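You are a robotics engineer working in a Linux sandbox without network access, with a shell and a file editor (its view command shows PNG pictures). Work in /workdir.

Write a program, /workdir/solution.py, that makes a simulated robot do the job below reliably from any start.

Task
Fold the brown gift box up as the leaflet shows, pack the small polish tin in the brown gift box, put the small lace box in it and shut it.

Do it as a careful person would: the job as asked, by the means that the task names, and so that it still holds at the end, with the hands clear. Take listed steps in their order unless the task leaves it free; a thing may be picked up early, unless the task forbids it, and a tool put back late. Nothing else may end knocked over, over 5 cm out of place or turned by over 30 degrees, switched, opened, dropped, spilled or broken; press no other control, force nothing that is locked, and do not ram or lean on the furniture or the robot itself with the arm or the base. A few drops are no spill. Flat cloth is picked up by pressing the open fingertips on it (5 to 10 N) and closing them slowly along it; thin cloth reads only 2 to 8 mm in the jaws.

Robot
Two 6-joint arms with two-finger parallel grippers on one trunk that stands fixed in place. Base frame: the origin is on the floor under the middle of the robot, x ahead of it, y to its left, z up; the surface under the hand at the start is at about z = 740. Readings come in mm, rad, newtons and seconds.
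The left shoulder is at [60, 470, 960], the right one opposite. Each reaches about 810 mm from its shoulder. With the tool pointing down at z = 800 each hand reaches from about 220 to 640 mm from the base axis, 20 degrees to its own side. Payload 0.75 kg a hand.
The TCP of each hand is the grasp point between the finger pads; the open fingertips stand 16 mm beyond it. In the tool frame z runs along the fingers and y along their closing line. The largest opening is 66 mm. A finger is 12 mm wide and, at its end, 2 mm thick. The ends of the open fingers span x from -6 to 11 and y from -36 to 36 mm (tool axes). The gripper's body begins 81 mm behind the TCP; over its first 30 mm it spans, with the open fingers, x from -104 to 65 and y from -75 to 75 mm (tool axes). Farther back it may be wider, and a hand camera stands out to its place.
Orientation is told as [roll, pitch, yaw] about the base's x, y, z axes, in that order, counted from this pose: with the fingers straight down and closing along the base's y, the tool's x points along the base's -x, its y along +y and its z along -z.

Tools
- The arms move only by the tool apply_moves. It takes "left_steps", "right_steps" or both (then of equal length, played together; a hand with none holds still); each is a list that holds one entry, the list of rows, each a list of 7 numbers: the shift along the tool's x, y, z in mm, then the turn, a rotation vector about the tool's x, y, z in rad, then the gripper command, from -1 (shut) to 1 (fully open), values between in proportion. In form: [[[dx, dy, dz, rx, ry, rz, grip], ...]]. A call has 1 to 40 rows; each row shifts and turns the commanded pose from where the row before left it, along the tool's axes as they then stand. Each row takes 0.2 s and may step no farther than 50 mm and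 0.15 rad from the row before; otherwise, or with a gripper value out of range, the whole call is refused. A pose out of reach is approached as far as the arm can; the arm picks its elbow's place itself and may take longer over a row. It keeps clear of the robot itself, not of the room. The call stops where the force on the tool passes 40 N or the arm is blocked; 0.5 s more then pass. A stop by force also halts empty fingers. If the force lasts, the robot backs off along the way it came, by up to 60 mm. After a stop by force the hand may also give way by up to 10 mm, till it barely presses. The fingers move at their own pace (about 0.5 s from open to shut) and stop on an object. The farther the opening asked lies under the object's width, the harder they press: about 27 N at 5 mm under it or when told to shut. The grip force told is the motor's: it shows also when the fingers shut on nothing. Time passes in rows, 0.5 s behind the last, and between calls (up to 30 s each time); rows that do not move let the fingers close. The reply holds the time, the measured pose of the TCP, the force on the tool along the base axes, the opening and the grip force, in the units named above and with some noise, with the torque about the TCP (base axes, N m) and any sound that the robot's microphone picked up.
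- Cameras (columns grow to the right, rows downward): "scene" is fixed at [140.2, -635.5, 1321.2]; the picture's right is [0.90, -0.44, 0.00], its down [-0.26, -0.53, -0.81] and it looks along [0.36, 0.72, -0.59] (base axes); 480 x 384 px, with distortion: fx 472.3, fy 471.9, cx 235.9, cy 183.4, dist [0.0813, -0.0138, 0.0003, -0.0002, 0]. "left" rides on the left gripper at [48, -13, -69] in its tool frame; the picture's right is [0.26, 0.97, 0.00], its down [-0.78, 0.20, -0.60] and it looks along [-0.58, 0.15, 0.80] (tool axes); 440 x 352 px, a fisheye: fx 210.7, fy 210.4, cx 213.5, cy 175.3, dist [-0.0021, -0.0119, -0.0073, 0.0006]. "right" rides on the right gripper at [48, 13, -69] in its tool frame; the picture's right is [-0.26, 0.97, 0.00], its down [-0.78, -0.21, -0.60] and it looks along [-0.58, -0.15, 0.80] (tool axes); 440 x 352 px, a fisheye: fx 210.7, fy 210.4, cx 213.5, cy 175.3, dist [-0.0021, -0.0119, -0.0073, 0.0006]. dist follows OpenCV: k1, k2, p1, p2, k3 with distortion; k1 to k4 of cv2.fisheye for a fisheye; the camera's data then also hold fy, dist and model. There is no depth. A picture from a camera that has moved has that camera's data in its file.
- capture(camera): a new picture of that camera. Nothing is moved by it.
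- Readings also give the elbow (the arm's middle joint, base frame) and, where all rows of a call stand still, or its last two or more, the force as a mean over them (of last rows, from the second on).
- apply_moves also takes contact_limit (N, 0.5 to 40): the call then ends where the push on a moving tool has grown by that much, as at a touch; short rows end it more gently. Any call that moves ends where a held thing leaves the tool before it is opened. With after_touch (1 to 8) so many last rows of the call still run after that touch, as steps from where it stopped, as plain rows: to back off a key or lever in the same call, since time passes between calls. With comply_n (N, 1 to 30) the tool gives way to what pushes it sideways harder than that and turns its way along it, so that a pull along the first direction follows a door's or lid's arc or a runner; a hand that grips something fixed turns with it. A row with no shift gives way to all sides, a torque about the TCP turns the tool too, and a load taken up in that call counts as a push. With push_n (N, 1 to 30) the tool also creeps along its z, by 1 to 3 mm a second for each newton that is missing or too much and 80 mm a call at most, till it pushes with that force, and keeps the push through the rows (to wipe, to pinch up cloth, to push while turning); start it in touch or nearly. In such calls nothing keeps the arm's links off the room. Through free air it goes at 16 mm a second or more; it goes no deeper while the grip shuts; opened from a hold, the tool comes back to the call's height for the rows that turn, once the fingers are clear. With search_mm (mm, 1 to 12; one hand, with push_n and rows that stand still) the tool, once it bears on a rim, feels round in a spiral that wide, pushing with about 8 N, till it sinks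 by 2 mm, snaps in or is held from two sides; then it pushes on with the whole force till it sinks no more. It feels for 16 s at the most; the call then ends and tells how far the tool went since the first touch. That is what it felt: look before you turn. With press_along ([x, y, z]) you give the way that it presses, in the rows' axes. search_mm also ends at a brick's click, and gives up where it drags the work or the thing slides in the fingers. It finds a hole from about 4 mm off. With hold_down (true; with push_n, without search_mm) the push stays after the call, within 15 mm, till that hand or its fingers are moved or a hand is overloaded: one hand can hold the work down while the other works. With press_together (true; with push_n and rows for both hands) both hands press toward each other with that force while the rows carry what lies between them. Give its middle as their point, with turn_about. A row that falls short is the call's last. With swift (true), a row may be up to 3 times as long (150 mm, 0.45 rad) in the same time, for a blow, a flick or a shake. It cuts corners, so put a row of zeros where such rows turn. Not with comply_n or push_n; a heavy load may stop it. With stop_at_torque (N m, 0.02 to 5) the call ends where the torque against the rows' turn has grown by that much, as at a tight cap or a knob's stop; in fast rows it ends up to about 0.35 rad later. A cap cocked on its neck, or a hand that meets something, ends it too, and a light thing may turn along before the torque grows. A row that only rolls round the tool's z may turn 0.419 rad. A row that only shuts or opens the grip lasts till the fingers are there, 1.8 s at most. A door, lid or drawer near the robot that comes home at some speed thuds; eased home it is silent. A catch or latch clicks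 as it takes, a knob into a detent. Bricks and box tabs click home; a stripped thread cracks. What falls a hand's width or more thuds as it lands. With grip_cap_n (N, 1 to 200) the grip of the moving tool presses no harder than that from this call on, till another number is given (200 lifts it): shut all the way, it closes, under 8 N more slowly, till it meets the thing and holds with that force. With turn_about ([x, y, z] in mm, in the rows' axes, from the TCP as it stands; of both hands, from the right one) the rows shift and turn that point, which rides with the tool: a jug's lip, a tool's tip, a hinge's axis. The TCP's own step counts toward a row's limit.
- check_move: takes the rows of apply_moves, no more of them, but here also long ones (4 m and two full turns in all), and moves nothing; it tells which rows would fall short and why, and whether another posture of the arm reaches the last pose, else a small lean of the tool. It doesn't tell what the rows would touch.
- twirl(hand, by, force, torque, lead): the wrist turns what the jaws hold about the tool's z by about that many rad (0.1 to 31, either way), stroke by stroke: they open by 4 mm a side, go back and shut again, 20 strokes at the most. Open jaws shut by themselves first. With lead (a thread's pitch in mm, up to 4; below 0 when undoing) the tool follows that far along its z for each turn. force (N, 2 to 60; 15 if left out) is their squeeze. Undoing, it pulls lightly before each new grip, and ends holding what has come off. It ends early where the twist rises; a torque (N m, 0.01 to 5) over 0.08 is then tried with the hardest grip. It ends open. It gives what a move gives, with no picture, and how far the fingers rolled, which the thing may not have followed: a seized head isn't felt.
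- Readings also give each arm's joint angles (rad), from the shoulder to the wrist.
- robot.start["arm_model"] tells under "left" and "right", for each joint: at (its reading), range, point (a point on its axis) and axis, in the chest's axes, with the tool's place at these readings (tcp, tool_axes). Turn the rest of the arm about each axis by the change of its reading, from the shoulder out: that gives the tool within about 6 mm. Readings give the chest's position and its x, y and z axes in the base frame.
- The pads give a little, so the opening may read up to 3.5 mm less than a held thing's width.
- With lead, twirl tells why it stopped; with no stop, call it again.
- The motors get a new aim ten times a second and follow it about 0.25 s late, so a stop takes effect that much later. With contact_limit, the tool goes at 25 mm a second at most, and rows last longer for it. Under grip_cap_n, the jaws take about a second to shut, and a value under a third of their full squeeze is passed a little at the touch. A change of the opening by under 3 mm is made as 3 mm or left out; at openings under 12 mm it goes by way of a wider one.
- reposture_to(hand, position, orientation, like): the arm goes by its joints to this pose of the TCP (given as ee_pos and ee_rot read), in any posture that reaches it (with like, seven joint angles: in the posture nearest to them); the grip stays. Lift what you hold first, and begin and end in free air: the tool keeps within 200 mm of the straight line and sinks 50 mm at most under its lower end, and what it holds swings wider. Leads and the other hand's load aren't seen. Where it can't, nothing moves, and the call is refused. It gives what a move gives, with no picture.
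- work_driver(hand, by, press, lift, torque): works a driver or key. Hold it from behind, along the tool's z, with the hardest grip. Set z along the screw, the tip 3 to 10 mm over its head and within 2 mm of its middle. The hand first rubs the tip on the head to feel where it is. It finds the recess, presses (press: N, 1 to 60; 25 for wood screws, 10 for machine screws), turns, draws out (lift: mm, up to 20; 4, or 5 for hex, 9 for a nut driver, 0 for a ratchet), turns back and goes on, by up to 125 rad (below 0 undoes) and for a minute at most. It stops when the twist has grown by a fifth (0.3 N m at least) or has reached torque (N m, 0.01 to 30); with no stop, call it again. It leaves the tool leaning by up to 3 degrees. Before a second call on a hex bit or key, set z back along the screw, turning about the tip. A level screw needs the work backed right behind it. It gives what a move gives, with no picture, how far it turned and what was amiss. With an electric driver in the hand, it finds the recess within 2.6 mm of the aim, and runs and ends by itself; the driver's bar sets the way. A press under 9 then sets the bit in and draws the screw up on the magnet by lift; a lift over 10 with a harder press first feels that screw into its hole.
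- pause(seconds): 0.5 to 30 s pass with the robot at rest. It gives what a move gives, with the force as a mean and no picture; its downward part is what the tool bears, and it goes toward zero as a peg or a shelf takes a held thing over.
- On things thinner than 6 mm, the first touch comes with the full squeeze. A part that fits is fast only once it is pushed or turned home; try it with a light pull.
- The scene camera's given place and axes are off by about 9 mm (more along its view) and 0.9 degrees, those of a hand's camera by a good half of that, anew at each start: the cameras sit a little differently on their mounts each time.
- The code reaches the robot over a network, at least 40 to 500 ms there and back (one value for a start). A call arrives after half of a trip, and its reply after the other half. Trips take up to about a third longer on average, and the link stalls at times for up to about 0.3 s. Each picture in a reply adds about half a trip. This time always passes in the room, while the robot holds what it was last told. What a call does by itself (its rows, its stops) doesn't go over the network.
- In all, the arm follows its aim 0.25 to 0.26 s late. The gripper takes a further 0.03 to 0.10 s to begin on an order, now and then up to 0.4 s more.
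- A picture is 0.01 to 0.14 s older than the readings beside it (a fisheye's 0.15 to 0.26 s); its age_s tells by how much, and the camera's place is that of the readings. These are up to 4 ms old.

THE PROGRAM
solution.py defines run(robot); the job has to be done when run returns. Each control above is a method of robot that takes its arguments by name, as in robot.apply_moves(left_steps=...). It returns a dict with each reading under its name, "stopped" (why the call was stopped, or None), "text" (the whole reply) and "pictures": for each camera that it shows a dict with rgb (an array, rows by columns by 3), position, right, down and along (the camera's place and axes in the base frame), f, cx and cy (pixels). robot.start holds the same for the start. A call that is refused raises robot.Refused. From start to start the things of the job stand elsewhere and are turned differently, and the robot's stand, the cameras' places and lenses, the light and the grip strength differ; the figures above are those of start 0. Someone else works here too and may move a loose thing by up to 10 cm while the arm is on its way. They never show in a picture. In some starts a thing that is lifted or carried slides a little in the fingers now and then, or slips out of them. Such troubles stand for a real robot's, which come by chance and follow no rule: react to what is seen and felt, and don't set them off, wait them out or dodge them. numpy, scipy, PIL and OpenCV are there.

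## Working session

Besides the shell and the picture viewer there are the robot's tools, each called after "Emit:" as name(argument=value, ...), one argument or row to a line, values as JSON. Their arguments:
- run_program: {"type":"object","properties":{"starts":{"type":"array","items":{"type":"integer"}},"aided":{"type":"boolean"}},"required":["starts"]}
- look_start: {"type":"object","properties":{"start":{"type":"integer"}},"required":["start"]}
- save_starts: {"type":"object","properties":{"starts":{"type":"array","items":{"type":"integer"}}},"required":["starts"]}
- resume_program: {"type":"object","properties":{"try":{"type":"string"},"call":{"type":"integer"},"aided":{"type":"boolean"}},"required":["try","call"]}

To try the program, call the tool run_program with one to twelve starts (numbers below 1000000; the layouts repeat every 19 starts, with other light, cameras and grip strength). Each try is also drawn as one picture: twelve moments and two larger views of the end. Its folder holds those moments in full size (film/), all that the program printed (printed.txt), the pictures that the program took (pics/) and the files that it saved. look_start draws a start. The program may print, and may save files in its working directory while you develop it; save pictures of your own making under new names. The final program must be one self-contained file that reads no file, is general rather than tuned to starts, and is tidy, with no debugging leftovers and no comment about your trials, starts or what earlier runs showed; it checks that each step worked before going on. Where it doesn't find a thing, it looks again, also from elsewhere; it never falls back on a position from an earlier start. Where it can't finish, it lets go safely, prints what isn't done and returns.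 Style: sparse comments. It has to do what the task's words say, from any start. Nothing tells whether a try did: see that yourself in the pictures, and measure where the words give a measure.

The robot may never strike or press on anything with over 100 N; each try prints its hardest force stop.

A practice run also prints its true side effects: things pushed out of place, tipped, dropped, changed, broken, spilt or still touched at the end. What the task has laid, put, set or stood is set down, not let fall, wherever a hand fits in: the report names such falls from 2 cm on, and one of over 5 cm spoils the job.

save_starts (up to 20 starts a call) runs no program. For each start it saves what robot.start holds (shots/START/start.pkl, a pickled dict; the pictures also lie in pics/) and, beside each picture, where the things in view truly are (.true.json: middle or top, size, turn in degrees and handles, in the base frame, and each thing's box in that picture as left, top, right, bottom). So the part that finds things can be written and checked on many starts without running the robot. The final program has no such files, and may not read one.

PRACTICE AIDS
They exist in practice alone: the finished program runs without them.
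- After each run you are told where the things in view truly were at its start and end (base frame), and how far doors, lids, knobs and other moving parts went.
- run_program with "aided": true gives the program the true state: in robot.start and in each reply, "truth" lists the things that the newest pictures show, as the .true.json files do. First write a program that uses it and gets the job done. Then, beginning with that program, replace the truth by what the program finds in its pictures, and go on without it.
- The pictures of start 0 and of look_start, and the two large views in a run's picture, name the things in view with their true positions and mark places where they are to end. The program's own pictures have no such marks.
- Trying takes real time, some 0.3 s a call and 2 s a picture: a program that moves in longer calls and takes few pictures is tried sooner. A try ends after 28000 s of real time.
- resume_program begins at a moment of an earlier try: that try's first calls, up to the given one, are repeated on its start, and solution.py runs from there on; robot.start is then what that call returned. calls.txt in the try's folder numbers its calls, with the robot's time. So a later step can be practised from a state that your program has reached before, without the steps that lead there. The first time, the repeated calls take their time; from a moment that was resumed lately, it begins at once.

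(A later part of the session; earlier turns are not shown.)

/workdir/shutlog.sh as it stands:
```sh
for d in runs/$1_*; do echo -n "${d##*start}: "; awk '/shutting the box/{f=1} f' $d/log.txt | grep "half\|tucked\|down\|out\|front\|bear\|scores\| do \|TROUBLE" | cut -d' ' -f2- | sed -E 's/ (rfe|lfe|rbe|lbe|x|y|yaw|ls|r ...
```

```bash
cd /workdir; cat src/a_geom.py src/b_arm.py src/c_move.py
```

```text
"""Folds the gift box, packs the tin and the lace box, and shuts it. Lengths in mm, forces in N."""
import contextlib
import itertools
import re

import cv2
import numpy as np
from scipy.spatial.transform import Rotation

rad, deg, norm = np.radians, np.degrees, np.linalg.norm
HANDS = ('left', 'right')
OTHER = {'left': 'right', 'right': 'left'}
UP = np.array([0., 0, 1])
DOWN = np.diag([-1., 1, -1])
TABLE = 740.


class Trouble(Exception):
    """A step can't be done as things stand."""


class Blocked(Trouble):
    """No pose or way was found; nothing has moved."""


def turn(axis, angle):
    angle = np.asarray(angle, float)
    i, j = (axis + 1) % 3, (axis + 2) % 3
    R = np.zeros(angle.shape + (3, 3))
    R[..., axis, axis] = 1
    R[..., i, i] = R[..., j, j] = np.cos(angle)
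    R[..., j, i] = np.sin(angle)
    R[..., i, j] = -np.sin(angle)
    return R


def from_vec(v):
    return cv2.Rodrigues(np.array(v, float))[0]


def to_vec(R):
    return Rotation.from_matrix(R).as_rotvec()


def unit(v):
    return np.asarray(v, float) / norm(v)


def wrap(a):
    return (a + np.pi) % (2 * np.pi) - np.pi


def grid(*axes):
    return np.array(list(itertools.product(*axes)), float)


def aim(azimuth, tilt, lean=0., spin=0.):
    """Tool axes for fingers tilted toward an azimuth and leaning across it, in degrees."""
    return turn(2, rad(azimuth)) @ turn(1, -rad(tilt)) @ turn(0, rad(lean)) @ DOWN @ turn(2, rad(spin))


def block(low, high, R=np.eye(3), origin=(0, 0, 0)):
    low, high = np.array(low, float), np.array(high, float)
    return R, R @ (low + high) / 2 + origin, (high - low) / 2


def distance_to(blocks, points):
    d = np.full(points.shape[:-1], 999.)
    for R, middle, half in blocks:
        e = np.abs((points - middle) @ R) - half
        d = np.minimum(d, norm(np.maximum(e, 0), axis=-1) + np.minimum(e.max(-1), 0))
    return d


# The blank as it lies flat: front wall toward -y, lid toward +y.
CARD = 2.8
LID_CREASE = 114.4


def mirrored(half):
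    return half + [(-x, y) for x, y in half[::-1]]


def make_panels():
    """name: (parent, a point of the crease, outward azimuth, outline)"""
    panels = {
        'base': (None, (0, 0), 90, mirrored([(86.6, -66.6), (86.6, 66.6)])),
        'front wall': ('base', (0, -66.6), -90, mirrored([(86.6, -66.6), (86.6, -114.7)])),
        'wall top': ('front wall', (0, -114.7), -90, mirrored([(83, -114.7), (83, -121.3)])),
        'inner wall': ('wall top', (0, -121.3), -90, mirrored([(82.5, -121.3), (80, -167)])),
        'back wall': ('base', (0, 66.6), 90, mirrored([(86.6, 66.6), (86.6, LID_CREASE)])),
        'lid': ('back wall', (0, LID_CREASE), 90, mirrored([(82.1, LID_CREASE), (82.1, 237.3)])),
        'lid flap': ('lid', (0, 237.3), 90, mirrored([(77, 237.3), (66, 277)]))}
    for name, s in (('right', 1), ('left', -1)):
        def flip(points):
            return [(s * x, y) for x, y in points]
        side = name + ' side'
        panels[side] = ('base', (s * 86.6, 0), 90 - 90 * s, flip([(86.6, -63), (134.3, -63), (134.3, 63), (86.6, 63)]))
        panels[name + ' front ear'] = (side, (s * 111, -63), -90, flip(
            [(89.5, -63), (89.5, -123), (123, -123), (132.5, -105), (132.5, -63)]))
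        panels[name + ' back ear'] = (side, (s * 111, 63), 90, flip(
            [(89.5, 63), (89.5, 118), (122, 118), (132.5, 99.5), (132.5, 63)]))
        panels[name + ' lid wing'] = ('lid', (s * 82.1, 189), 90 - 90 * s, flip(
            [(82.1, 119), (88, 121), (100, 129), (111, 142), (121.5, 164), (121.5, 215), (82.1, 229.5)]))
    return {k: (parent, np.array([*at, 0.]), turn(2, rad(out - 90)), np.c_[np.array(line, float), np.zeros(len(line))])
            for k, (parent, at, out, line) in panels.items()}


PANELS = make_panels()
CREASES = [k for k in PANELS if k != 'base']


def length_of(name):
    _, at, axes, line = PANELS[name]
    return ((line - at) @ axes[:, 1]).max()


class Box:
    """Place on the table, rock about the lid's crease, and the creases' angles in degrees."""

    def __init__(self, x, y, yaw):
        self.v = dict(x=x, y=y, yaw=yaw, z=0., rock=0., roll=0., **{k: 0. for k in CREASES})

    def __getitem__(self, key):
        return self.v[key]

    def but(self, changes):
        box = Box(0, 0, 0)
        box.v = {**self.v, **changes}
        return box

    def axes(self):
        return turn(2, rad(self['yaw']))

    def at(self, point):
        """A point given in the frame of the blank lying flat, z from the table."""
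        return np.asarray(point, float) @ self.axes().T + [self['x'], self['y'], TABLE]

    def frames(self):
        R = self.axes() @ turn(0, -rad(self['rock'])) @ turn(1, rad(self['roll']))
        frames = {'base': (R, self.at([0, LID_CREASE, CARD / 2 + self['z']]) - R[:, 1] * LID_CREASE)}
        for name in CREASES:
            parent, at, axes, _ = PANELS[name]
            Rp, tp = frames[parent]
            R = Rp @ axes @ turn(0, rad(self[name])) @ axes.T
            frames[name] = R, tp + Rp @ at - R @ at
        return frames

    def on(self, name, point):
        R, t = self.frames()[name]
        return np.asarray(point, float) @ R.T + t

    def blocks(self, without=()):
        return [block(PANELS[k][3].min(0) - UP * CARD / 2, PANELS[k][3].max(0) + UP * CARD / 2, R, t)
                for k, (R, t) in self.frames().items() if k not in without]


TIP = np.array([3., 0, 16])
WIDE = 66.
UPPER, FORE, HAND = np.array([60., 0, 300]), 300., 200.
FLANGE = turn(1, -np.pi / 2) @ DOWN
STIFFNESS = np.array([130, 275, 230, 30, 37, 15.])
PLATFORM = block((-300, -700, 600), (183, 700, 843))

# Balls that cover a hand: x, y, z, radius, share of the half opening in y, and slack where it has to come close.
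BALLS = np.array(
    [(x, s * y, z, r, s, slack) for s in (1, -1) for x, y, z, r, slack in (
        (3, 2, 10, 4, 22), (-2, 5, -1, 6, 12), (8, 5, -1, 6, 12), (-6, 8.5, -15, 8, 6), (10, 8.5, -15, 8, 6),
        (-10, 14, -35, 11, 0), (13, 14, -35, 11, 0), (-17, 17, -56, 12, 0), (19, 17, -56, 12, 0))]
    + [(0, y, -84, 20, 0, 0) for y in (-57, -28, 0, 28, 57)]
    + [(48, 13, -76, 16, 0, 0), (48, -13, -76, 16, 0, 0), (28, 0, -100, 20, 0, 0), (-78, 0, -100, 31, 0, 0),
       (-45, 0, -108, 22, 0, 0), (0, 0, -122, 38, 0, 0), (0, 0, -165, 32, 0, 0), (0, 0, -200, 36, 0, 0)], float)
FOREARM = np.array([.2, .4, .6])
RADII = np.r_[BALLS[:, 3], 32 + 0 * FOREARM]
SLACK = np.r_[BALLS[:, 5], 0 * FOREARM]


class Arm:
    """One arm's kinematics, and commands that make up for its soft, sticking joints."""

    def __init__(self, start, hand):
        self.hand = hand
        model = start['arm_model'][hand]
        self.shoulder = np.array(model['point'][1]) + [0, 0, round(start['chest position'][2], -1)]
        self.limits = np.delete(np.array(model['range']), 2, 0)
        self.offset = np.zeros(6)
        self.lag = np.array([[-2.5, 5.5, 0, -3, -3, -2], [2.5, 47.5, 11, 2, 5, 2]]) / 1000
        self.sense = np.zeros(6, int)
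        self.read(start)
        self.width = WIDE
        self.settle()

    def read(self, reply):
        R = Rotation.from_euler('xyz', reply[self.hand + '_ee_rot']).as_matrix() @ DOWN
        self.q = self.solve(reply[self.hand + '_ee_pos'] + R @ TIP, R)[0]
        self.opening = reply[self.hand + '_opening']

    def settle(self):
        """The command is the measured pose again, as after a stop."""
        self.wanted, self.sent, self.force = self.q.copy(), self.pose(self.q), np.zeros(3)

    def links(self, q):
        waist = turn(2, -q[0])
        elbow = self.shoulder + waist @ turn(1, q[1]) @ UPPER
        fore = waist @ turn(1, q[1] + q[2] - np.pi / 2)
        wrist = elbow + FORE * fore[:, 0]
        rolled = fore @ turn(0, -q[3])
        R = rolled @ turn(1, q[4]) @ turn(0, -q[5]) @ FLANGE
        axes = np.array([-UP, waist[:, 1], waist[:, 1], -fore[:, 0], rolled[:, 1], -R[:, 2]])
        return wrist + R @ (TIP + HAND * UP), R, axes, np.array([self.shoulder] * 2 + [elbow] + [wrist] * 3)

    def pose(self, q):
        return self.links(q)[:2]

    def tip(self):
        return self.pose(self.q + self.offset)

    def goal(self):
        return self.pose(self.wanted + self.offset)

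    def solve(self, p, R):
        """Joint angles for the middle of the fingertips, the reach to spare, the elbow and the wrist."""
        wrist = p - R @ (TIP + HAND * UP)
        d = wrist - self.shoulder
        r, z, upper = np.hypot(d[..., 0], d[..., 1]), d[..., 2], norm(UPPER)
        span = np.hypot(r, z)
        a = np.arctan2(r, z) - np.arccos(np.clip((upper ** 2 + span ** 2 - FORE ** 2) / (2 * upper * span), -1, 1))
        b = np.arctan2(r - upper * np.sin(a), z - upper * np.cos(a))
        heading = np.arctan2(d[..., 1], d[..., 0])
        M = np.swapaxes(turn(2, heading) @ turn(1, b - np.pi / 2), -1, -2) @ R @ FLANGE.T
        lift = a - np.arctan2(UPPER[0], UPPER[2])
        q = np.stack([-heading, lift, b - lift, -np.arctan2(M[..., 1, 0], -M[..., 2, 0]),
                      np.arccos(np.clip(M[..., 0, 0], -1, 1)), -np.arctan2(M[..., 0, 1], M[..., 0, 2])], -1)
        room = np.minimum(q - self.offset - self.limits[:, 0], self.limits[:, 1] - q + self.offset).min(-1)
        spare = np.minimum(np.minimum(600 - span, (room - .03) * 300), (q[..., 4] - .3) * 300)
        elbow = self.shoulder + upper * np.stack([np.sin(a) * np.cos(heading), np.sin(a) * np.sin(heading), np.cos(a)], -1)
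        return q, spare, elbow, wrist

    def balls(self, p, R, width):
        local = BALLS[:, :3] - TIP + np.asarray(width, float)[..., None, None] / 2 * BALLS[:, 4:5] * [0, 1, 0]
        _, _, elbow, wrist = self.solve(p, R)
        fore = wrist[..., None, :] + (elbow - wrist)[..., None, :] * FOREARM[:, None]
        return np.concatenate([p[..., None, :] + local @ np.swapaxes(R, -1, -2), fore], -2)

    def trailing(self, q):
        p, R, axes, at = self.links(q)
        masses = ((.8, (at[1] + at[2]) / 2), (.9, (at[2] + at[3]) / 2), (.9, p - 146 * R[:, 2]))
        load = sum(m * axes[1] @ np.cross(c - at[1], -9.81e-3 * UP) for m, c in masses)
        lag = self.lag[self.sense, np.arange(6)]
        lag[1] += (load - 8.7) * (.0015, .0043)[self.sense[1]]
        return lag

    def row(self, q, width, force):
        p, _, axes, at = self.links(q + self.offset)
        give = np.cross(axes, p - at) / 1000 / STIFFNESS[:, None]
        load, more = give @ force, give @ (force - self.force)
        step = q - self.wanted + .3 * more * (load * more > 0)
        self.sense = np.where(abs(step) > 2e-4, step < 0, self.sense).astype(int)
        self.wanted, self.width, self.force = q, width, force
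        command = np.clip(q - self.trailing(q) + load, self.limits[:, 0] + .004, self.limits[:, 1] - .004)
        (p0, R0), (p1, R1) = self.sent, self.pose(command)
        shift, spin = R0.T @ (p1 - R1 @ TIP - p0) + TIP, to_vec(R0.T @ R1)
        share = min(1, 48 / (norm(shift) + 1e-9), .145 / (norm(spin) + 1e-9))
        R1 = R0 @ from_vec(spin * share)
        self.sent = p0 + R0 @ (shift * share - TIP) + R1 @ TIP, R1
        return [*map(float, shift * share), *map(float, spin * share), float(np.clip(2 * width / WIDE - 1, -1, 1))]

    def learn(self):
        error = self.wanted - self.q
        short = (error < 0) == self.sense
        self.lag[self.sense, np.arange(6)] -= np.clip(error, -.02, .02) * np.where(short, .8, .7)
        return np.where(short | (abs(error) < .0015), self.wanted, self.q)


SIZES = {'tin': np.array([26, 26, 9.5]), 'lace box': np.array([37.5, 21, 9])}


def to(p=None, R=None, width=None, force=None):
    """A waypoint of the fingertips' middle; what is left out stays as it is."""
    return p, R, width, force


def hover(p, R):
    return p + 50 * UP - 50 * R[..., 2]


def clearance(centres, blocks, balls=None, slack=SLACK):
    low = [middle[2] + abs(R[2]) @ half < TABLE + 9 for R, middle, half in blocks]
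    d = np.minimum(distance_to(itertools.compress(blocks, low), centres), centres[..., 2] - TABLE) + slack
    d = np.minimum(d, distance_to([b for b, flat in zip(blocks, low) if not flat], centres))
    if balls is not None:
        points = balls.reshape(-1, 3).astype(np.float32)
        radii = np.resize(RADII, len(points)).astype(np.float32)
        flat = centres.reshape(-1, 3).astype(np.float32)
        near = [np.sqrt(np.maximum((c * c).sum(1)[:, None] - 2 * c @ points.T + (points * points).sum(1), 0)) - radii
                for c in np.array_split(flat, 1 + len(flat) // 4000)]
        d = np.minimum(d, np.concatenate([n.min(1) for n in near]).reshape(d.shape) - 4)
    return (d - RADII).min(-1)


class Mover:
    def __init__(self, robot):
        self.robot = robot
        self.arm = {h: Arm(robot.start, h) for h in HANDS}
        self.leaflet, self.clutter, self.things, self.rims = [], [], {}, []
        self.margin, self.clicks = 55, 0

    def fixtures(self, without=None):
        things = [(S, place + SIZES[k] * UP, SIZES[k]) for k, (place, S) in self.things.items() if k != without]
        return [PLATFORM, *self.leaflet, *self.clutter, *things]

    def heard(self, reply):
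        for arm in self.arm.values():
            arm.read(reply)
        self.clicks += reply['text'].count('click')
        return reply

    def send(self, ways, persist=0, **options):
        """Plays each hand's list of joint angles, opening and push.

        A finger that parts from the card may be taken for a loss: persist tells how often to go on then."""
        for first in range(0, max(map(len, ways.values())), 40):
            steps = {h + '_steps': [[self.arm[h].row(*d) for d in way[first:first + 40]]] for h, way in ways.items()}
            reply = self.heard(self.robot.apply_moves(**steps, **options))
            if reply['stopped'] or 'out of reach' in reply['text']:
                for h in HANDS if reply['stopped'] else ways:
                    self.arm[h].settle()
                row = re.search(r'row (\d+).*held thing', reply['stopped'] or '')
                if not (row and persist):
                    raise Trouble(reply['stopped'] or 'the arm fell short')
                self.note('persist', row[1])  # dev
                rest = {h: way[first + int(row[1]) - 1:] for h, way in ways.items()}
                for h, way in rest.items():
                    self.arm[h].wanted, _, self.arm[h].force = way[0]
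                return self.send(rest, persist - 1, **options)

    def grip(self, hand, width, rows=3, **options):
        self.move({hand: to(width=width)}, 40, rest=rows - 1, **options)

    def move(self, paths, step=20., rest=0, exact=False, **options):
        """Straight lines through each hand's waypoints; step is the length of a row."""
        paths = {h: w if isinstance(w, list) else [w] for h, w in paths.items()}
        now = {h: (*self.arm[h].goal(), self.arm[h].width, self.arm[h].force) for h in paths}
        dense = {h: [] for h in paths}
        for i in range(max(map(len, paths.values()))):
            then = {h: [a if b is None else np.array(b, float) for a, b in zip(now[h], w[min(i, len(w) - 1)])]
                    for h, w in paths.items()}
            n = int(np.ceil(max(max(norm(then[h][0] - now[h][0]) / step, norm(then[h][3] - now[h][3]) / 4, 1e-3,
                                    norm(to_vec(now[h][1].T @ then[h][1])) / min(.1, step / 100),
                                    abs(then[h][2] - now[h][2]) / (2 * step)) for h in paths)))
            for h in paths:
                (p0, R0, w0, f0), (p1, R1, w1, f1) = now[h], then[h]
                spin = to_vec(R0.T @ R1)
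                for t in np.arange(1, n + 1) / n:
                    q, spare = self.arm[h].solve(p0 + (p1 - p0) * t, R0 @ from_vec(spin * t))[:2]
                    if spare < -8:
                        raise Trouble(f'out of the {h} arm\'s reach')
                    dense[h].append((q - self.arm[h].offset, w0 + (w1 - w0) * t, f0 + (f1 - f0) * t))
            now = then
        self.send({h: way + way[-1:] * rest for h, way in dense.items()}, **options)
        if exact:
            self.trim(paths)

    def trim(self, hands):
        """In free air: takes out what the tips are off."""
        for _ in range(2):
            rows = {}
            for h in hands:
                arm = self.arm[h]
                if norm(arm.tip()[0] - arm.goal()[0]) > 1.2:
                    q, arm.wanted = arm.wanted, arm.learn()
                    rows[h] = [(q, arm.width, arm.force)]
            if rows:
                self.send(rows)

    def pause(self, seconds):
        self.heard(self.robot.pause(seconds=seconds))

    def balls_of(self, hand):
        arm = self.arm[hand]
        return arm.balls(*arm.goal(), arm.width)

    def choose(self, hand, ways, Rs, width, liking, blocks, balls=None, without=None, jump=2.7, span=0):
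        """Of the ways (each with its tool axes), the one with most reach and room to spare.

        A folded arm is too stiff to press gently: span is the least distance of the wrist from the shoulder."""
        arm = self.arm[hand]
        Rs = Rs[:, None] if Rs.ndim == 3 else Rs
        width = np.broadcast_to(width, ways.shape[:2])
        q, spare, _, wrist = arm.solve(ways, Rs)
        if span:
            spare = np.where(ways[..., 2] < TABLE + 20, np.minimum(spare, norm(wrist - arm.shoulder, axis=-1) - span), spare)
        spare = np.where((abs(np.diff(q, axis=1)) < jump).all((1, 2)), spare.min(1), -1)
        cost = liking + 3 * np.exp(-np.maximum(spare, 0) / 12)
        order = [i for i in np.argsort(cost) if spare[i] > 0 and cost[i] < np.inf]
        best, least = None, np.inf
        for first in range(0, len(order), 100):
            some = np.array(order[first:first + 100])
            if cost[some[0]] >= least:
                break
            room = clearance(arm.balls(ways[some], Rs[some], width[some]), blocks + self.fixtures(without), balls).min(1)
            total = np.where(room > 0, cost[some] + 4 * np.exp(-np.maximum(room, 0) / 7), np.inf)
            if total.min() < least:
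                best, least = some[total.argmin()], total.min()
        if best is None:
            raise Blocked(f'no clear pose for the {hand} hand')
        return best, least

    def travel(self, hand, p, R, width, blocks, rest=0, ask=True):
        """By the joints from one pose in free air to another, over the top if need be."""
        arm = self.arm[hand]
        ends = [arm.goal(), (p, R)]
        other, best = self.balls_of(OTHER[hand]), None
        for lift, back in ((0, 0), (40, 0), (80, 20), (40, 80), (140, 50), (100, 150), (200, 150), (40, 220)):
            between = [(a + lift * UP + back * unit((arm.shoulder - a) * [1, 1, 0]), A) for a, A in ends]
            solved = [arm.solve(*pose) for pose in [ends[0], *between, ends[1]]]
            if min(s[1] for s in solved[1:]) < -8:
                continue
            way = [solved[0][0]]
            for (a, *_), (b, *_) in zip(solved, solved[1:]):
                n = int(np.ceil(max(abs(b - a)[:3].max() / .06, abs(b - a)[3:].sum() / .13)))
                way += [a + (b - a) * (i + 1) / n for i in range(n)]
            poses = [np.array(x) for x in zip(*map(arm.pose, way))]
            room = clearance(arm.balls(*poses, max(width, arm.width)), blocks + self.fixtures(), other, 0)
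            want = np.minimum(self.margin, np.minimum(room[0] + 4 * np.arange(len(way)), room[-1] + 4 * np.arange(len(way))[::-1]))
            risk = (want - room).max()
            if room.min() > min(-6, room[0] - 2) and (best is None or risk < best[0] - 3):
                best = risk, way
                if risk < 1:
                    break
        if best is None:
            if not (ask and self.arm[OTHER[hand]].goal()[0][2] > TABLE + 135 and self.stand_by(OTHER[hand], blocks)):
                raise Blocked(f'no clear way for the {hand} hand')
            return self.travel(hand, p, R, width, blocks, rest, False)
        self.send({hand: [(q - arm.offset, width, np.zeros(3)) for q in best[1][1:] + best[1][-1:] * max(rest, len(best[1]) < 2)]})

    def stand_by(self, hand, blocks):
        """A hand that is idle high above the table goes over to its own side."""
        arm = self.arm[hand]
        if arm.goal()[0][2] > TABLE + 115:
            self.travel(hand, arm.shoulder * [1, .8, 1] + [290, 0, 60], aim(0, 10), arm.width, blocks, ask=False)
            return True

    def make_way(self, hand, places, axes, width, blocks):
        """The idle hand stands by if this one's poses would come near it."""
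        swept = self.arm[hand].balls(np.array(places), np.array(axes), width)
        if clearance(swept, [], self.balls_of(OTHER[hand]), 99).min() < 20:
            self.stand_by(OTHER[hand], blocks)

    def rise(self, *hands):
        paths = {}
        for hand in hands:
            p, R = self.arm[hand].goal()
            paths[hand] = [to(force=np.zeros(3)), to(p + 50 * UP), to(hover(p, R))]
        self.move(paths, 12)

    def retreat(self, first, wedged=None):
        """After a move that went wrong: lets go and draws the hands out, upward unless wedged under a panel."""
        for hand in (first, OTHER[first]):
            arm = self.arm[hand]
            for _ in range(3):
                with contextlib.suppress(Trouble):
                    if arm.opening > 1.5:
                        self.grip(hand, min(WIDE, arm.opening + 12), 4, grip_cap_n=200)
                    p, R = arm.goal()
                    back = -50 * R[:, 2] * (hand == wedged)
                    way = p + np.array([back, back + max(0, TABLE + 130 - p[2]) * UP])
                    if arm.solve(way, R)[1].min() > -5:
                        self.move({hand: [to(w, force=np.zeros(3)) for w in way]}, 8)
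                    else:
                        self.send({hand: [(arm.wanted - [0, .02 * k, 0, 0, 0, 0], arm.width, np.zeros(3)) for k in range(12)]})
                    break
        for hand in HANDS:
            self.anchor(hand)

    def anchor(self, hand):
        """Ties the command to a known pose again; the hand is in free air."""
        arm = self.arm[hand]
        arm.wanted = arm.q.copy()
        p, R = arm.sent = arm.pose(arm.q - arm.trailing(arm.q))
        angles = Rotation.from_matrix(R @ DOWN).as_euler('xyz')
        with contextlib.suppress(self.robot.Refused):
            self.heard(self.robot.reposture_to(hand=hand, position=list(map(float, p - R @ TIP)), orientation=list(map(float, angles))))
```

```bash
cd /workdir; bash shutlog.sh 072 170 | head -230
```

```text
122: 
123: do shut right 2.1 ;half -1.0 Le[-2 -1 3] bw=91 lid=59;scores 557 d(2 4 -0.5) ;tucked Le[-1 4 1] Re[-1 -4 2] lf=146;down Le[1 5 0] Re[-1 -2 4] lf=142;down Le[0 5 2] Re[0 -

124: do shut right 1.3 ;half -1.0 Le[-3 2 -2] bw=91 lid=58;scores 618 d(-1 3 1.1) ;tucked Re[3 -2 2] lid=60 lf=136;down Re[2 -1 3] lid=63 lf=133;down Le[2 4 -2] Re[3 -1 2] lid

125: do shut right 2.5 ;half 0.0 Le[-2 -1 8] bw=91 lid=59;scores 642 d(-2 1 0.5) ;tucked Re[1 -4 0] bw=87 lid=64 lf=107;down bw=84 lid=70 lf=104;down Le[0 3 2] lid=73 lf=100;d

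126: do shut right 2.2 Re[-1 4 -4] ;half -2.0 Le[1 -2 3] Re[3 1 2] bw=91 lid=57;scores 1035 d(1 3 0.5) ;tucked bw=87 lid=64 lf=102;down lid=67;down lid=74 lf=94;down Re[2 0 3]

127: do shut right 2.3 Le[-2 2 3] ;half -4.0 Le[-4 0 6] Re[2 0 5] bw=90 lid=58;scores 650 d(2 1 -0.6) ;tucked Re[2 -2 4] bw=88 lid=63 lf=131;down Re[2 -2 6] ;down Re[2 -2 6] l

128: do shut right 2.6 ;half 1.0 bw=91 lid=58;scores 687 d(6 5 -0.4) ;tucked bw=87 lid=64 lf=136;down Le[3 5 -2] ;down Le[0 4 0] lid=66;down Le[0 4 -2] lid=72 lf=134;down lid=

129: do shut right 1.4 Le[1 0 5] ;half -0.0 Le[1 -1 7] Re[-4 1 1] bw=91 lid=52;scores 585 d(3 -3 -1.5) ;tucked Re[-3 -1 2] bw=83 lid=64 lf=117;down Le[1 4 1] Re[-3 0 2] lf=120

130: 
131: do shut right 2.2 ;half 0.0 Le[-2 -3 4] bw=91 lid=56;scores 544 d(3 -3 -0.0) ;tucked Le[1 -1 -3] bw=84 lid=67 lf=127;down Le[3 4 -3] lf=130;down Le[-2 3 1] lid=70;down Le

132: do shut right 2.6 Le[4 -1 -4] Re[-2 3 -3] ;half -0.0 Le[0 2 5] bw=91 lid=56;scores 493 d(12 -4 -1.0) ;tucked Re[2 -3 3] bw=88 lid=58 lf=133;down Le[-5 2 5] bw=84 lid=66 l

133: do shut right 1.8 Le[5 -1 -3] ;half 2.0 Le[4 -2 2] bw=91 lid=57;scores 907 d(2 -1 -1.6) ;tucked Le[8 3 -11] Re[3 -3 -1] lid=60 lf=138;down Le[9 3 -10] Re[4 -2 1] lf=131;d
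```

```bash
cd /workdir; diff old/src_run71/e_fold.py src/e_fold.py; diff old/src_run71/g_job.py src/g_job.py; grep -n "def likeliest" -A22 src/d_see.py; grep -n "def look" -A48 src/d_see.py; cat shutlog.sh
```

```text
14a15,19
> def slope_of(box):
>     """The lid's angle from the table behind it: 180 when shut."""
>     return box['back wall'] + box['lid']
> 
> 
473c478
<         wall = np.interp(slope, (self.box['back wall'] + self.box['lid'], 130), (self.box['back wall'], 90))
---
>         wall = np.interp(slope, (min(slope_of(self.box), 129), 130), (self.box['back wall'], 90))
475c480,481
<         return self.box.but({'x': x, 'y': y, 'rock': 0, 'back wall': wall, 'lid': slope - wall, 'lid flap': flap or self.box['lid flap']})
---
>         flap = flap or min(self.box['lid flap'], 62)
>         return self.box.but({'x': x, 'y': y, 'rock': 0, 'back wall': wall, 'lid': slope - wall, 'lid flap': flap})
478,484c484,491
<         """For the hand in front: to be a stop, back for a look, round the flap and down with it, out, and onto the lid."""
<         stages = [(slope, t, 30) for t in np.linspace(self.box['lid flap'] - 25, 122, 5)]
<         stages += [(max(slope + 3, 154), 120, 28), (161, 116, 22), (168, 105, 13)]
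<         tuck = [self.closing(at, flap).on('lid flap', [0, 237.3 + lever, -CARD / 2 - 3.5]) for at, flap, lever in stages]
<         stop, back, out, onto = [self.box.at([(0, y, z) for y, z in way]) for way in (
<             [(-110, 100), (-86, 24), (-74, 24)], [(-100, 40), (-115, 130)], [(-76, 62), (-112, 130)], [(-36, 92), (-36, SHUT_HEIGHT + 3)])]
<         return stop, back, tuck, out, onto
---
>         """For the hand in front: to be a stop, back for a look, round the flap and down with it, and out."""
>         stages = [(slope, flap) for flap in np.linspace(min(self.box['lid flap'], 62) - 25, 125, 5)]
>         stages += [(max(slope + 1, 151), 125), (max(slope + 3, 155), 124), (max(slope + 3, 161), 120), (168, 108)]
>         tuck = [self.closing(at, flap).on('lid flap', [0, 237.3 + np.interp(at, (152, 161, 168), (30, 22, 13)), -CARD / 2 - 3.5])
>                 for at, flap in stages]
>         stop, back, out = [self.box.at([(0, y, z) for y, z in way]) for way in (
>             [(-110, 100), (-86, 24), (-74, 24)], [(-100, 40), (-115, 130)], [(-76, 62), (-100, 90)])]
>         return stop, back, tuck, out
489,490c496,497
<         begin = self.box['back wall'] + self.box['lid'] - 10
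<         slopes = np.r_[np.linspace(begin, 151, 8), 157, 163, 170]
---
>         half = int(np.clip(slope_of(self.box), 151, 166))
>         slopes = np.r_[np.linspace(slope_of(self.box) - 10, half, 8), np.maximum((153.5, 157, 163, 170), half)]
506c513
<         swept = self.arm[hand].balls(ways[i, -4:], Rs[i, -4:], widths[-4:])
---
>         swept = self.arm[hand].balls(ways[i, -5:], Rs[i, -5:], widths[-5:])
508c515
<         way = np.concatenate(self.front_ways(147))
---
>         way = np.concatenate(self.front_ways(half - 4))
513c520
<         return dict(way=[to(*w) for w in zip(ways[i], Rs[i], widths)], R=tools[k], wedged=OTHER[hand], cost=cost + more)
---
>         return dict(way=[to(*w) for w in zip(ways[i], Rs[i], widths)], half=half, R=tools[k], wedged=OTHER[hand], cost=cost + more)
516,517c523,525
<         other, way, ahead = OTHER[hand], plan['way'], self.box.axes()[:, 1]
<         stop, back = self.front_ways(147)[:2]
---
>         """Brings the lid down with its flap inside the front wall; it then stands a little ajar."""
>         other, arm, way, ahead = OTHER[hand], self.arm[hand], plan['way'], self.box.axes()[:, 1]
>         stop, back = self.front_ways(plan['half'])[:2]
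524c532
<         lift = np.clip(way[7][0][2] - self.arm[hand].tip()[0][2] - 1, -5, 7) * UP
---
>         lift = np.clip(way[7][0][2] - arm.tip()[0][2] - 1, -5, 7) * UP
529,532c537,539
<         seen = self.likeliest(other, [self.closing(slope, forward=4.5) for slope in range(137, 155)])
<         self.box = self.box.but({'x': seen['x'], 'y': seen['y']})
<         tuck, out, onto = self.front_ways(seen['back wall'] + seen['lid'])[2:]
<         if self.spoil: self.spoil, tuck, out = False, [p + 45 * UP - 30 * ahead for p in tuck], out + [45 * UP - 20 * ahead, 0 * UP]  # dev
---
>         seen = self.likeliest(other, [self.closing(plan['half'] + more, forward=4.5) for more in range(-14, 4)])
>         tuck, out = self.front_ways(slope_of(seen))[2:]
>         if self.spoil: self.spoil, tuck, out = self.spoil - 1, [p - 11 * ahead for p in tuck], out - [8 * ahead, 0 * UP]  # dev
533a541,546
>         # The back wall of a lid that has been down before gives way more.
>         deeper = 3 * (self.box['lid'] > 30)
> 
>         def following(p):
>             return p + (deeper + np.clip((arm.tip()[0] - arm.goal()[0]) @ ahead, 0, 6)) * ahead
> 
535c548
<             self.move({other: to(p, force=push * ahead), hand: to(force=-.7 * push * ahead)}, 4, rest=1)
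---
>             self.move({other: to(following(p), force=push * ahead), hand: to(force=-.7 * push * ahead)}, 4, rest=1)
538c551
<             self.move({hand: to(*waypoint[:3], -2.5 * ahead - 3 * UP), other: to(p, force=2.5 * ahead)}, 4, rest=1)
---
>             self.move({hand: to(*waypoint[:3], -3 * ahead - 3 * UP), other: to(following(p), force=3 * ahead)}, 4, rest=1)
541,542c554,555
<         self.move({other: to(out[0], force=np.zeros(3)), hand: to(force=self.arm[hand].force * UP)}, 3, rest=1)
<         self.move({other: to(out[1])}, 8, rest=2)
---
>         self.move({other: to(out[0], force=np.zeros(3)), hand: to(force=arm.force * UP)}, 3, rest=1)
>         self.move({other: to(out[1])}, 8)
544,551d556
<         seen = self.likeliest(other, [self.closing(slope, flap, forward) for slope in range(163, 183, 2)
<                                       for flap in (40, 50, 60, 70, 90) for forward in (-3, 0, 3, 6)])
<         # A flap that has stayed outside would be bent flat by the last press.
<         if seen['lid flap'] > 80:
<             self.move({other: to(onto[0])}, 8)
<             self.move({other: to(onto[1])}, 3, rest=2)
<             self.note('front')  # dev
<             self.bear_down(other, 2)
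570,571c575,581
<         self.press(hand, plan['p'], plan['R'], 0, 45)
<         self.bear_down(hand, 2)
---
>         p = plan['p']
>         self.press(hand, p + 18 * UP, plan['R'], 0, 27, exact=True)
>         self.note('front')  # dev
>         # A flap that has caught on the wall's top holds the lid higher, and must not be crushed.
>         if self.arm[hand].tip()[0][2] < p[2] + 25:
>             self.move({hand: to(p)}, 5, rest=2)
>             self.bear_down(hand, 2)
88c88
<                     tried = np.r_[tried, [pose]]
---
>                 tried = np.r_[tried, [pose or here]]
160c160,169
<     def step(self, done, planner, action, after, place=None, options=()):
---
>     def attempt(self, planner, action, after, place=None, options=(), anew=False):
>         if place:
>             hand, plan = self.bring(place, planner, options, anew or place != self.place)
>             self.place = place
>         else:
>             hand, plan = self.cheapest(planner, *options)
>         self.note('do', action.__name__, hand, round(plan['cost'], 1))  # dev
>         self.act(action, hand, plan, after)
> 
>     def step(self, done, *how):
162,171c171,173
<         for attempt in range(4):
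<             if done(self.box):
<                 return
<             if place:
<                 hand, plan = self.bring(place, planner, options, attempt > 0 or place != self.place)
<                 self.place = place
<             else:
<                 hand, plan = self.cheapest(planner, *options)
<             self.note('do', action.__name__, hand, round(plan['cost'], 1))  # dev
<             self.act(action, hand, plan, after)
---
>         for count in range(4):
>             if not done(self.box):
>                 self.attempt(*how, anew=count > 0)
219,221c221
<         def slope(box):
<             return box['back wall'] + box['lid']
< 
---
>         """Tucks the flap in and presses the lid home; a flap left outside lets it spring open again."""
223,227c223,226
<         after = {'back wall': 88, 'lid': 92, 'lid flap': 86}
<         for _ in range(2):
<             self.step(lambda box: slope(box) > 150, self.plan_shut, self.shut, after, FOR_LID)
<             self.step(lambda box: not 150 < slope(box) < 176, self.plan_latch, self.latch, after)
<             if slope(self.box) > 150:
---
>         after, pressed = {'back wall': 88, 'lid': 92, 'lid flap': 86}, False
>         for _ in range(8):
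>             slope = slope_of(self.box)
>             if pressed and slope > 176:
228a228,232
>             pressed = slope > 165 and (slope > 172 or not pressed)
>             if pressed:
>                 self.attempt(self.plan_latch, self.latch, after)
>             else:
>                 self.attempt(self.plan_shut, self.shut, after, FOR_LID)
637:    def likeliest(self, hand, boxes):
638-        view = self.view(hand)
639-        scores = [support([view], box, 3) for box in boxes]
640-        self.note('scores', round(max(scores)), box=boxes[np.argmax(scores)])  # dev
641-        return boxes[np.argmax(scores)]
642-
643-    def drift(self, hand, point, loose=None):
644-        """How far a point of the box has just been dragged, as far as this hand's camera can tell."""
645-        box, share = self.fit([self.view(hand)], [self.box], loose or {})
646-        moved = box.at(point) - self.box.at(point)
647-        if share < .6 or norm(moved) > 20:
648-            return 0 * UP
649-        self.box = box
650-        return moved
606:    def look(self, loose=None, others=()):
607-        """Finds the box again. In doubt, the hands look from other sides too, and the search is widened."""
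608-        loose, guesses = loose or {}, [self.box, *others]
609-        views = [self.view(h) for h in HANDS]
610-        box, share = self.fit(views, guesses, loose)
611-        if share < .62:
612-            box, share = max((box, share), self.fit(views, guesses, loose, 120, 36), key=lambda item: item[1])
613-        if share < .62 or any(abs(box[k] - self.box[k]) > 14 for k in loose if 'ear' not in k or self.box[k] > 45):
614-            self.box = box if share > .62 else self.box
615-            for hand in HANDS:
616-                with contextlib.suppress(Blocked):
617-                    self.home(hand, aside=-50)
618-                    views.append(self.view(hand))
619-                    self.home(hand)
620-            box, share = self.fit(views, [box, *guesses], loose)
621-            if share < .58:
622-                box, share = self.fit(views, [box, *guesses], {**{k: (box[k] - 40, box[k] + 40) for k in CREASES}, **loose}, 160, 60)
623-        if share < .5:
624-            raise Trouble('the box is not to be made out')
625-        self.box = box
626-
627-    def glance(self, *hands, loose=None):
628-        """Finds the box from where the hands are, where it should be or else farther off."""
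629-        views = [self.view(hand) for hand in hands]
630-        box, share = self.fit(views, [self.box], loose or {})
631-        if share < .55:
632-            box, share = max((box, share), self.fit(views, [self.box], loose or {}, 120, 36), key=lambda item: item[1])
633-        if share < .5:
634-            raise Trouble('the box is not where it was')
635-        self.box = box
636-
637-    def likeliest(self, hand, boxes):
638-        view = self.view(hand)
639-        scores = [support([view], box, 3) for box in boxes]
640-        self.note('scores', round(max(scores)), box=boxes[np.argmax(scores)])  # dev
641-        return boxes[np.argmax(scores)]
642-
643-    def drift(self, hand, point, loose=None):
644-        """How far a point of the box has just been dragged, as far as this hand's camera can tell."""
645-        box, share = self.fit([self.view(hand)], [self.box], loose or {})
646-        moved = box.at(point) - self.box.at(point)
647-        if share < .6 or norm(moved) > 20:
648-            return 0 * UP
649-        self.box = box
650-        return moved
for d in runs/$1_*; do echo -n "${d##*start}: "; awk '/shutting the box/{f=1} f' $d/log.txt | grep "half\|tucked\|down\|out\|front\|bear\|scores\| do \|TROUBLE" | cut -d' ' -f2- | sed -E 's/ (rfe|lfe|rbe|lbe|x|y|yaw|ls|rs|llw|rlw)=[-0-9]+//g; s/ (wt|iw|rfe|lfe|rbe|lbe|ls|rs|llw|rlw):[-0-9\/]+//g; s/ +/ /g; s/\[ /[/g; s/\| *//g; s/#[0-9]+ //' | tr '\n' ';' | cut -c1-${2:-700}; echo; done
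```

```bash
cd /workdir; cat dev.py | head -150; ls runs | tail -40
```

```text
"""harness: logging against truth, checkpoints"""
import sys,glob,pickle,os,time,traceback
from scipy.optimize import least_squares
SRC=''.join(open(f).read() for f in sorted(glob.glob('/workdir/src/*.py')))
open('/tmp/all.py','w').write(SRC); exec(compile(SRC,'/tmp/all.py','exec'))
np.set_printoptions(precision=1,suppress=True,linewidth=200)
DRY=bool(os.environ.get('DRY'))
def from_truth(t,box):
    t={x['name'][15:] or 'base':x for x in t if x['name'].startswith('brown gift box') and 'inside' not in x['name']}
    box=box.but({k:x['now'] for k,x in t.items() if 'now' in x})
    if 'base' in t: box=box.but({'x':t['base']['centre'][0],'y':t['base']['centre'][1],'yaw':t['base']['yaw']%360})
    keys=['x','y','yaw','z','rock','roll']+[k for k in CREASES if k not in t]; v0=np.array([box[k] for k in keys],float)
    def res(v):
        F=box.but(dict(zip(keys,v))).frames(); r=[(v-v0)[3:]*.003]
        for k,x in t.items():
            if k=='base': r.append(F[k][1]-x['centre'])
            else:
                R,o=F[PANELS[k][0]]; a=R@PANELS[k][2][:,0]; d=x['pivot']-(R@PANELS[k][1]+o); r.append(d if 'ear' in k else d-a*(a@d))
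        return np.concatenate(r)
    s=least_squares(res,v0,loss='soft_l1',max_nfev=15); x=s.x.copy(); x[3:]=(x[3:]+150)%360-150; return box.but(dict(zip(keys,x)))
def short(k): return ''.join(w[0] for w in k.split()) if ' ' in k else k
def show(box,old=None): return ' '.join(f'{short(k)}={v:.0f}' for k,v in box.v.items() if abs(v-(old[k] if old else 0))>(2 if old else 1.4))
def diff(a,b,t=3.5): return 'd(%.0f %.0f %.1f) '%(a['x']-b['x'],a['y']-b['y'],(a['yaw']-b['yaw']+180)%360-180)+' '.join(f'{short(k)}:{a[k]:.0f}/{b[k]:.0f}' for k in list(a.v)[3:] if abs(a[k]-b[k])>t)
FMAX=31
class Spy:
    def __init__(s,robot,n): s.r=robot; s.n=n; s.start=robot.start; s.last=robot.start; s.Refused=getattr(robot,'Refused',Exception); s.sounds=[]; s.truth=[]
    def __getattr__(s,k):
        def f(**kw):
            r=getattr(s.r,k)(**kw); s.n+=1; s.last=r
            s.sounds+=[f'F{h[0]}={norm(r[h+"_ft_force"]):.0f}@{s.n}' for h in HANDS if h+'_ft_force' in r and norm(r[h+'_ft_force'])>FMAX]
            s.truth=(s.truth if k=='capture' else [])+list(r.get('truth') or [])
            s.sounds+=[l[:250 if 'reach' in l else 60] for l in r['text'].split('\n') if not DRY and any(w in l for w in('sound','click','thud','heard','out of reach'))]
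            return r
        return f
Top=[c for c in list(globals().values()) if isinstance(c,type) and issubclass(c,Mover)][-1]
class Dev(Top):
    shown=None; verbose=False; spoil=False
    def note(s,*a,box=None):
        if DRY and a[0] in('held','top','over','down','pinched','rocked','level','seat','seated','table','touch','lid','free','half','tucked','out','front','gripped','set down','pushed'): return
        if a[0]=='search' and a[1]<=1 and a[2] is None: return
        o=[]; ref=box or s.box
        for h,arm in s.arm.items():
            e=arm.tip()[0]-arm.goal()[0]
            if norm(e)>3.5 and ref and not box: o.append(h[0].upper()+'e'+str((ref.axes().T@e).round().astype(int)))
        t=s.robot.truth
        now=from_truth(t,ref) if ref and any('gift' in x['name'] for x in t) else None
        txt=''
        if now is not None: txt=show(now,s.shown); s.shown=now
        if box: txt=f'#{len(SHOTS)-1} '+(diff(box,now)+' | '+txt if now else show(box))
        if a[0] in('spot','locate'):
            for x in t[::-1]:
                if a[1] in x['name'] and 'goal' not in x['name']: txt=f"#{len(SHOTS)-1} true {np.array(x['centre'])} yaw {x.get('yaw')}"; break
        print(s.robot.n,*a,*o,'|',txt,*s.robot.sounds,file=LOG,flush=True); s.robot.sounds=[]
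    def note_(s,*a,**k): pass
    def send(s,rows,**k):
        try: r=Top.send(s,rows,**k)
        finally:
            for h,way in rows.items():
                a=s.arm[h]; L=[a.links(w[0]) for w in way]; low=[norm(l[3][3]-a.shoulder) for l in L if l[0][2]<TABLE+60]
                if low:
                    with open('forces.txt','a') as f: print(s.robot.n,h,round(min(low)),round(low[-1]),round(max(low)),round(norm(way[-1][2]),1),round(norm(s.robot.last.get(h+'_ft_force',0)),1),[x.name for x in traceback.extract_stack()[-5:-1] if x.name not in('move','grip','send')][-1],file=f)
        if s.verbose and not DRY:
            f=[x.name for x in traceback.extract_stack()[-4:-1]]
            s.note(' ',[x for x in f if x not in('move',)][-1],*[h[0].upper()+str((s.box.axes().T@(s.arm[h].tip()[0]-s.box.at([0,0,0]))).round().astype(int))+'w%.0f'%s.arm[h].opening for h in rows])
        if DRY:
            for h in rows:
                c=clearance(s.balls_of(h),s.fixtures()[:4],s.balls_of(OTHER[h]))
                if c<0: print(s.robot.n,'TIGHT',h,round(float(c)),round(float(clearance(s.balls_of(h),s.fixtures()[:4]))))
        return r
    def snap(s,c):
        if DRY: return
        r=s.robot.capture(camera=c); SHOTS.append(dict(cam=c,pic=r['pictures'][c],q={h:a.q.copy() for h,a in s.arm.items()},w={h:a.opening for h,a in s.arm.items()},truth=r.get('truth'),prior=s.box and s.box.v,n=s.robot.n,errors=dict(s.errors)))
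        with open('shots.pkl','ab') as f: pickle.dump(SHOTS[-1],f)
        return r
    def view(s,c,picture=None):
        if picture is None: picture=s.robot.start['pictures'][c] if DRY else s.snap(c)['pictures'][c]
        return Top.view(s,c,picture)
    def mark(s,name):
        d={k:v for k,v in s.__dict__.items() if k!='robot'}
        MARKS[name]=pickle.dumps((d,s.robot.n)); pickle.dump(MARKS,open('marks.pkl','wb')); print(f'== {name} call {s.robot.n} t={s.robot.last.get("time_s",0):.0f} cpu={time.process_time():.0f}',file=LOG,flush=True)
class DryDev(Dev):
    def get_bearings(s):
        from util import truth
        T=truth(s.robot.r.n); b=T['brown gift box']; s.box=Box(*b['centre'][:2],b['yaw']%360); s.margin=13
        for k,n in(('tin','small polish tin'),('lace box','small lace box')): s.things[k]=np.r_[T[n]['centre'][:2],TABLE],turn(2,rad(T[n].get('yaw') or 0))
        n=s.robot.r.n%19; e=308 if n in(1,11,6,8) else 258; Q=turn(2,rad(-45 if n in(8,16) else 0))
        s.rims=[(Q@[-1.,0,0],-e),(Q@[0,-1.,0],{8:225,16:179}.get(n,272))]
        near,S={8:(np.array([552,-515,740.]),turn(2,rad(-138))),16:(np.array([644,-384,740.]),turn(2,rad(-130)))}.get(n,(np.array([730+e-258,-6,740.]),turn(2,rad(-97))))
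        y0={8:485,16:530}.get(n,440 if e==258 else 392)
        s.clutter=[block((e+95+85*k,y0-25,0),(e+145+85*k,y0+25,65),Q,(0,0,740)) for k in range(3)]+[block((e+60,y0+50,0),(e+330,y0+130,65),Q,(0,0,740))]
        s.leaflet=[block((-212,-98,0),(212,98,12),S,near),block((-212,0,0),(212,98,180),S,near),block((-212,0,0),(212,40,300),S@turn(0,-rad(27)),near-98*S[:,1])]
        for h in HANDS: s.anchor(h)
        s.home(*HANDS)
    def look(s,*a,**k): pass
    glance=locate=look
    def drift(s,*a): return 0*UP
    def likeliest(s,h,boxes): return boxes[9 if len(boxes)<30 else -3]
    def spot(s,h,name,near,reach): R=s.arm[h].goal()[1]; s.things[name]=near,s.things[name][1] if reach>50 else turn(2,np.arctan2(-R[0,1],R[1,1]))
SPOIL=(125,126);SHOTS=[];MARKS={};LOG=None
def rundir(n,start=None): return sorted(glob.glob(f'/workdir/runs/{n:03d}_start{"*" if start is None else start}'))[0]
def log(*a): print(*a,file=LOG,flush=True)
def job(robot,run=None,mark=None,start=None):
    global LOG; LOG=sys.stdout if DRY else open('log.txt','w'); C=DryDev if DRY else Dev
    if run is None:
        j=C(Spy(robot,0))
        if not DRY: pickle.dump(robot.start,open('start.pkl','wb')); j.spoil=int(os.getcwd().split('start')[-1]) in SPOIL
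    else:
        d,n=pickle.loads(pickle.load(open(rundir(run,start)+'/marks.pkl','rb'))[mark]); j=C.__new__(C); j.clicks=0; j.clutter=[]; j.random=np.random.default_rng(0); j.__dict__.update(d); j.robot=Spy(robot,n)
    if DRY: robot.job=j
    return j
def guarded(f):
    def run(robot):
        try: f(robot)
        except Exception: traceback.print_exc(limit=-4,file=LOG); LOG.flush()
    return run
067_start29
067_start31
067_start65
067_start73
067_start84
067_start92
068_start92
069_start28
070_start100
070_start101
070_start102
070_start104
070_start105
070_start106
070_start107
070_start108
070_start109
070_start110
070_start112
070_start113
071_start114
071_start115
071_start116
071_start117
071_start118
071_start119
071_start120
071_start121
072_start122
072_start123
072_start124
072_start125
072_start126
072_start127
072_start128
072_start129
072_start130
072_start131
072_start132
072_start133
```

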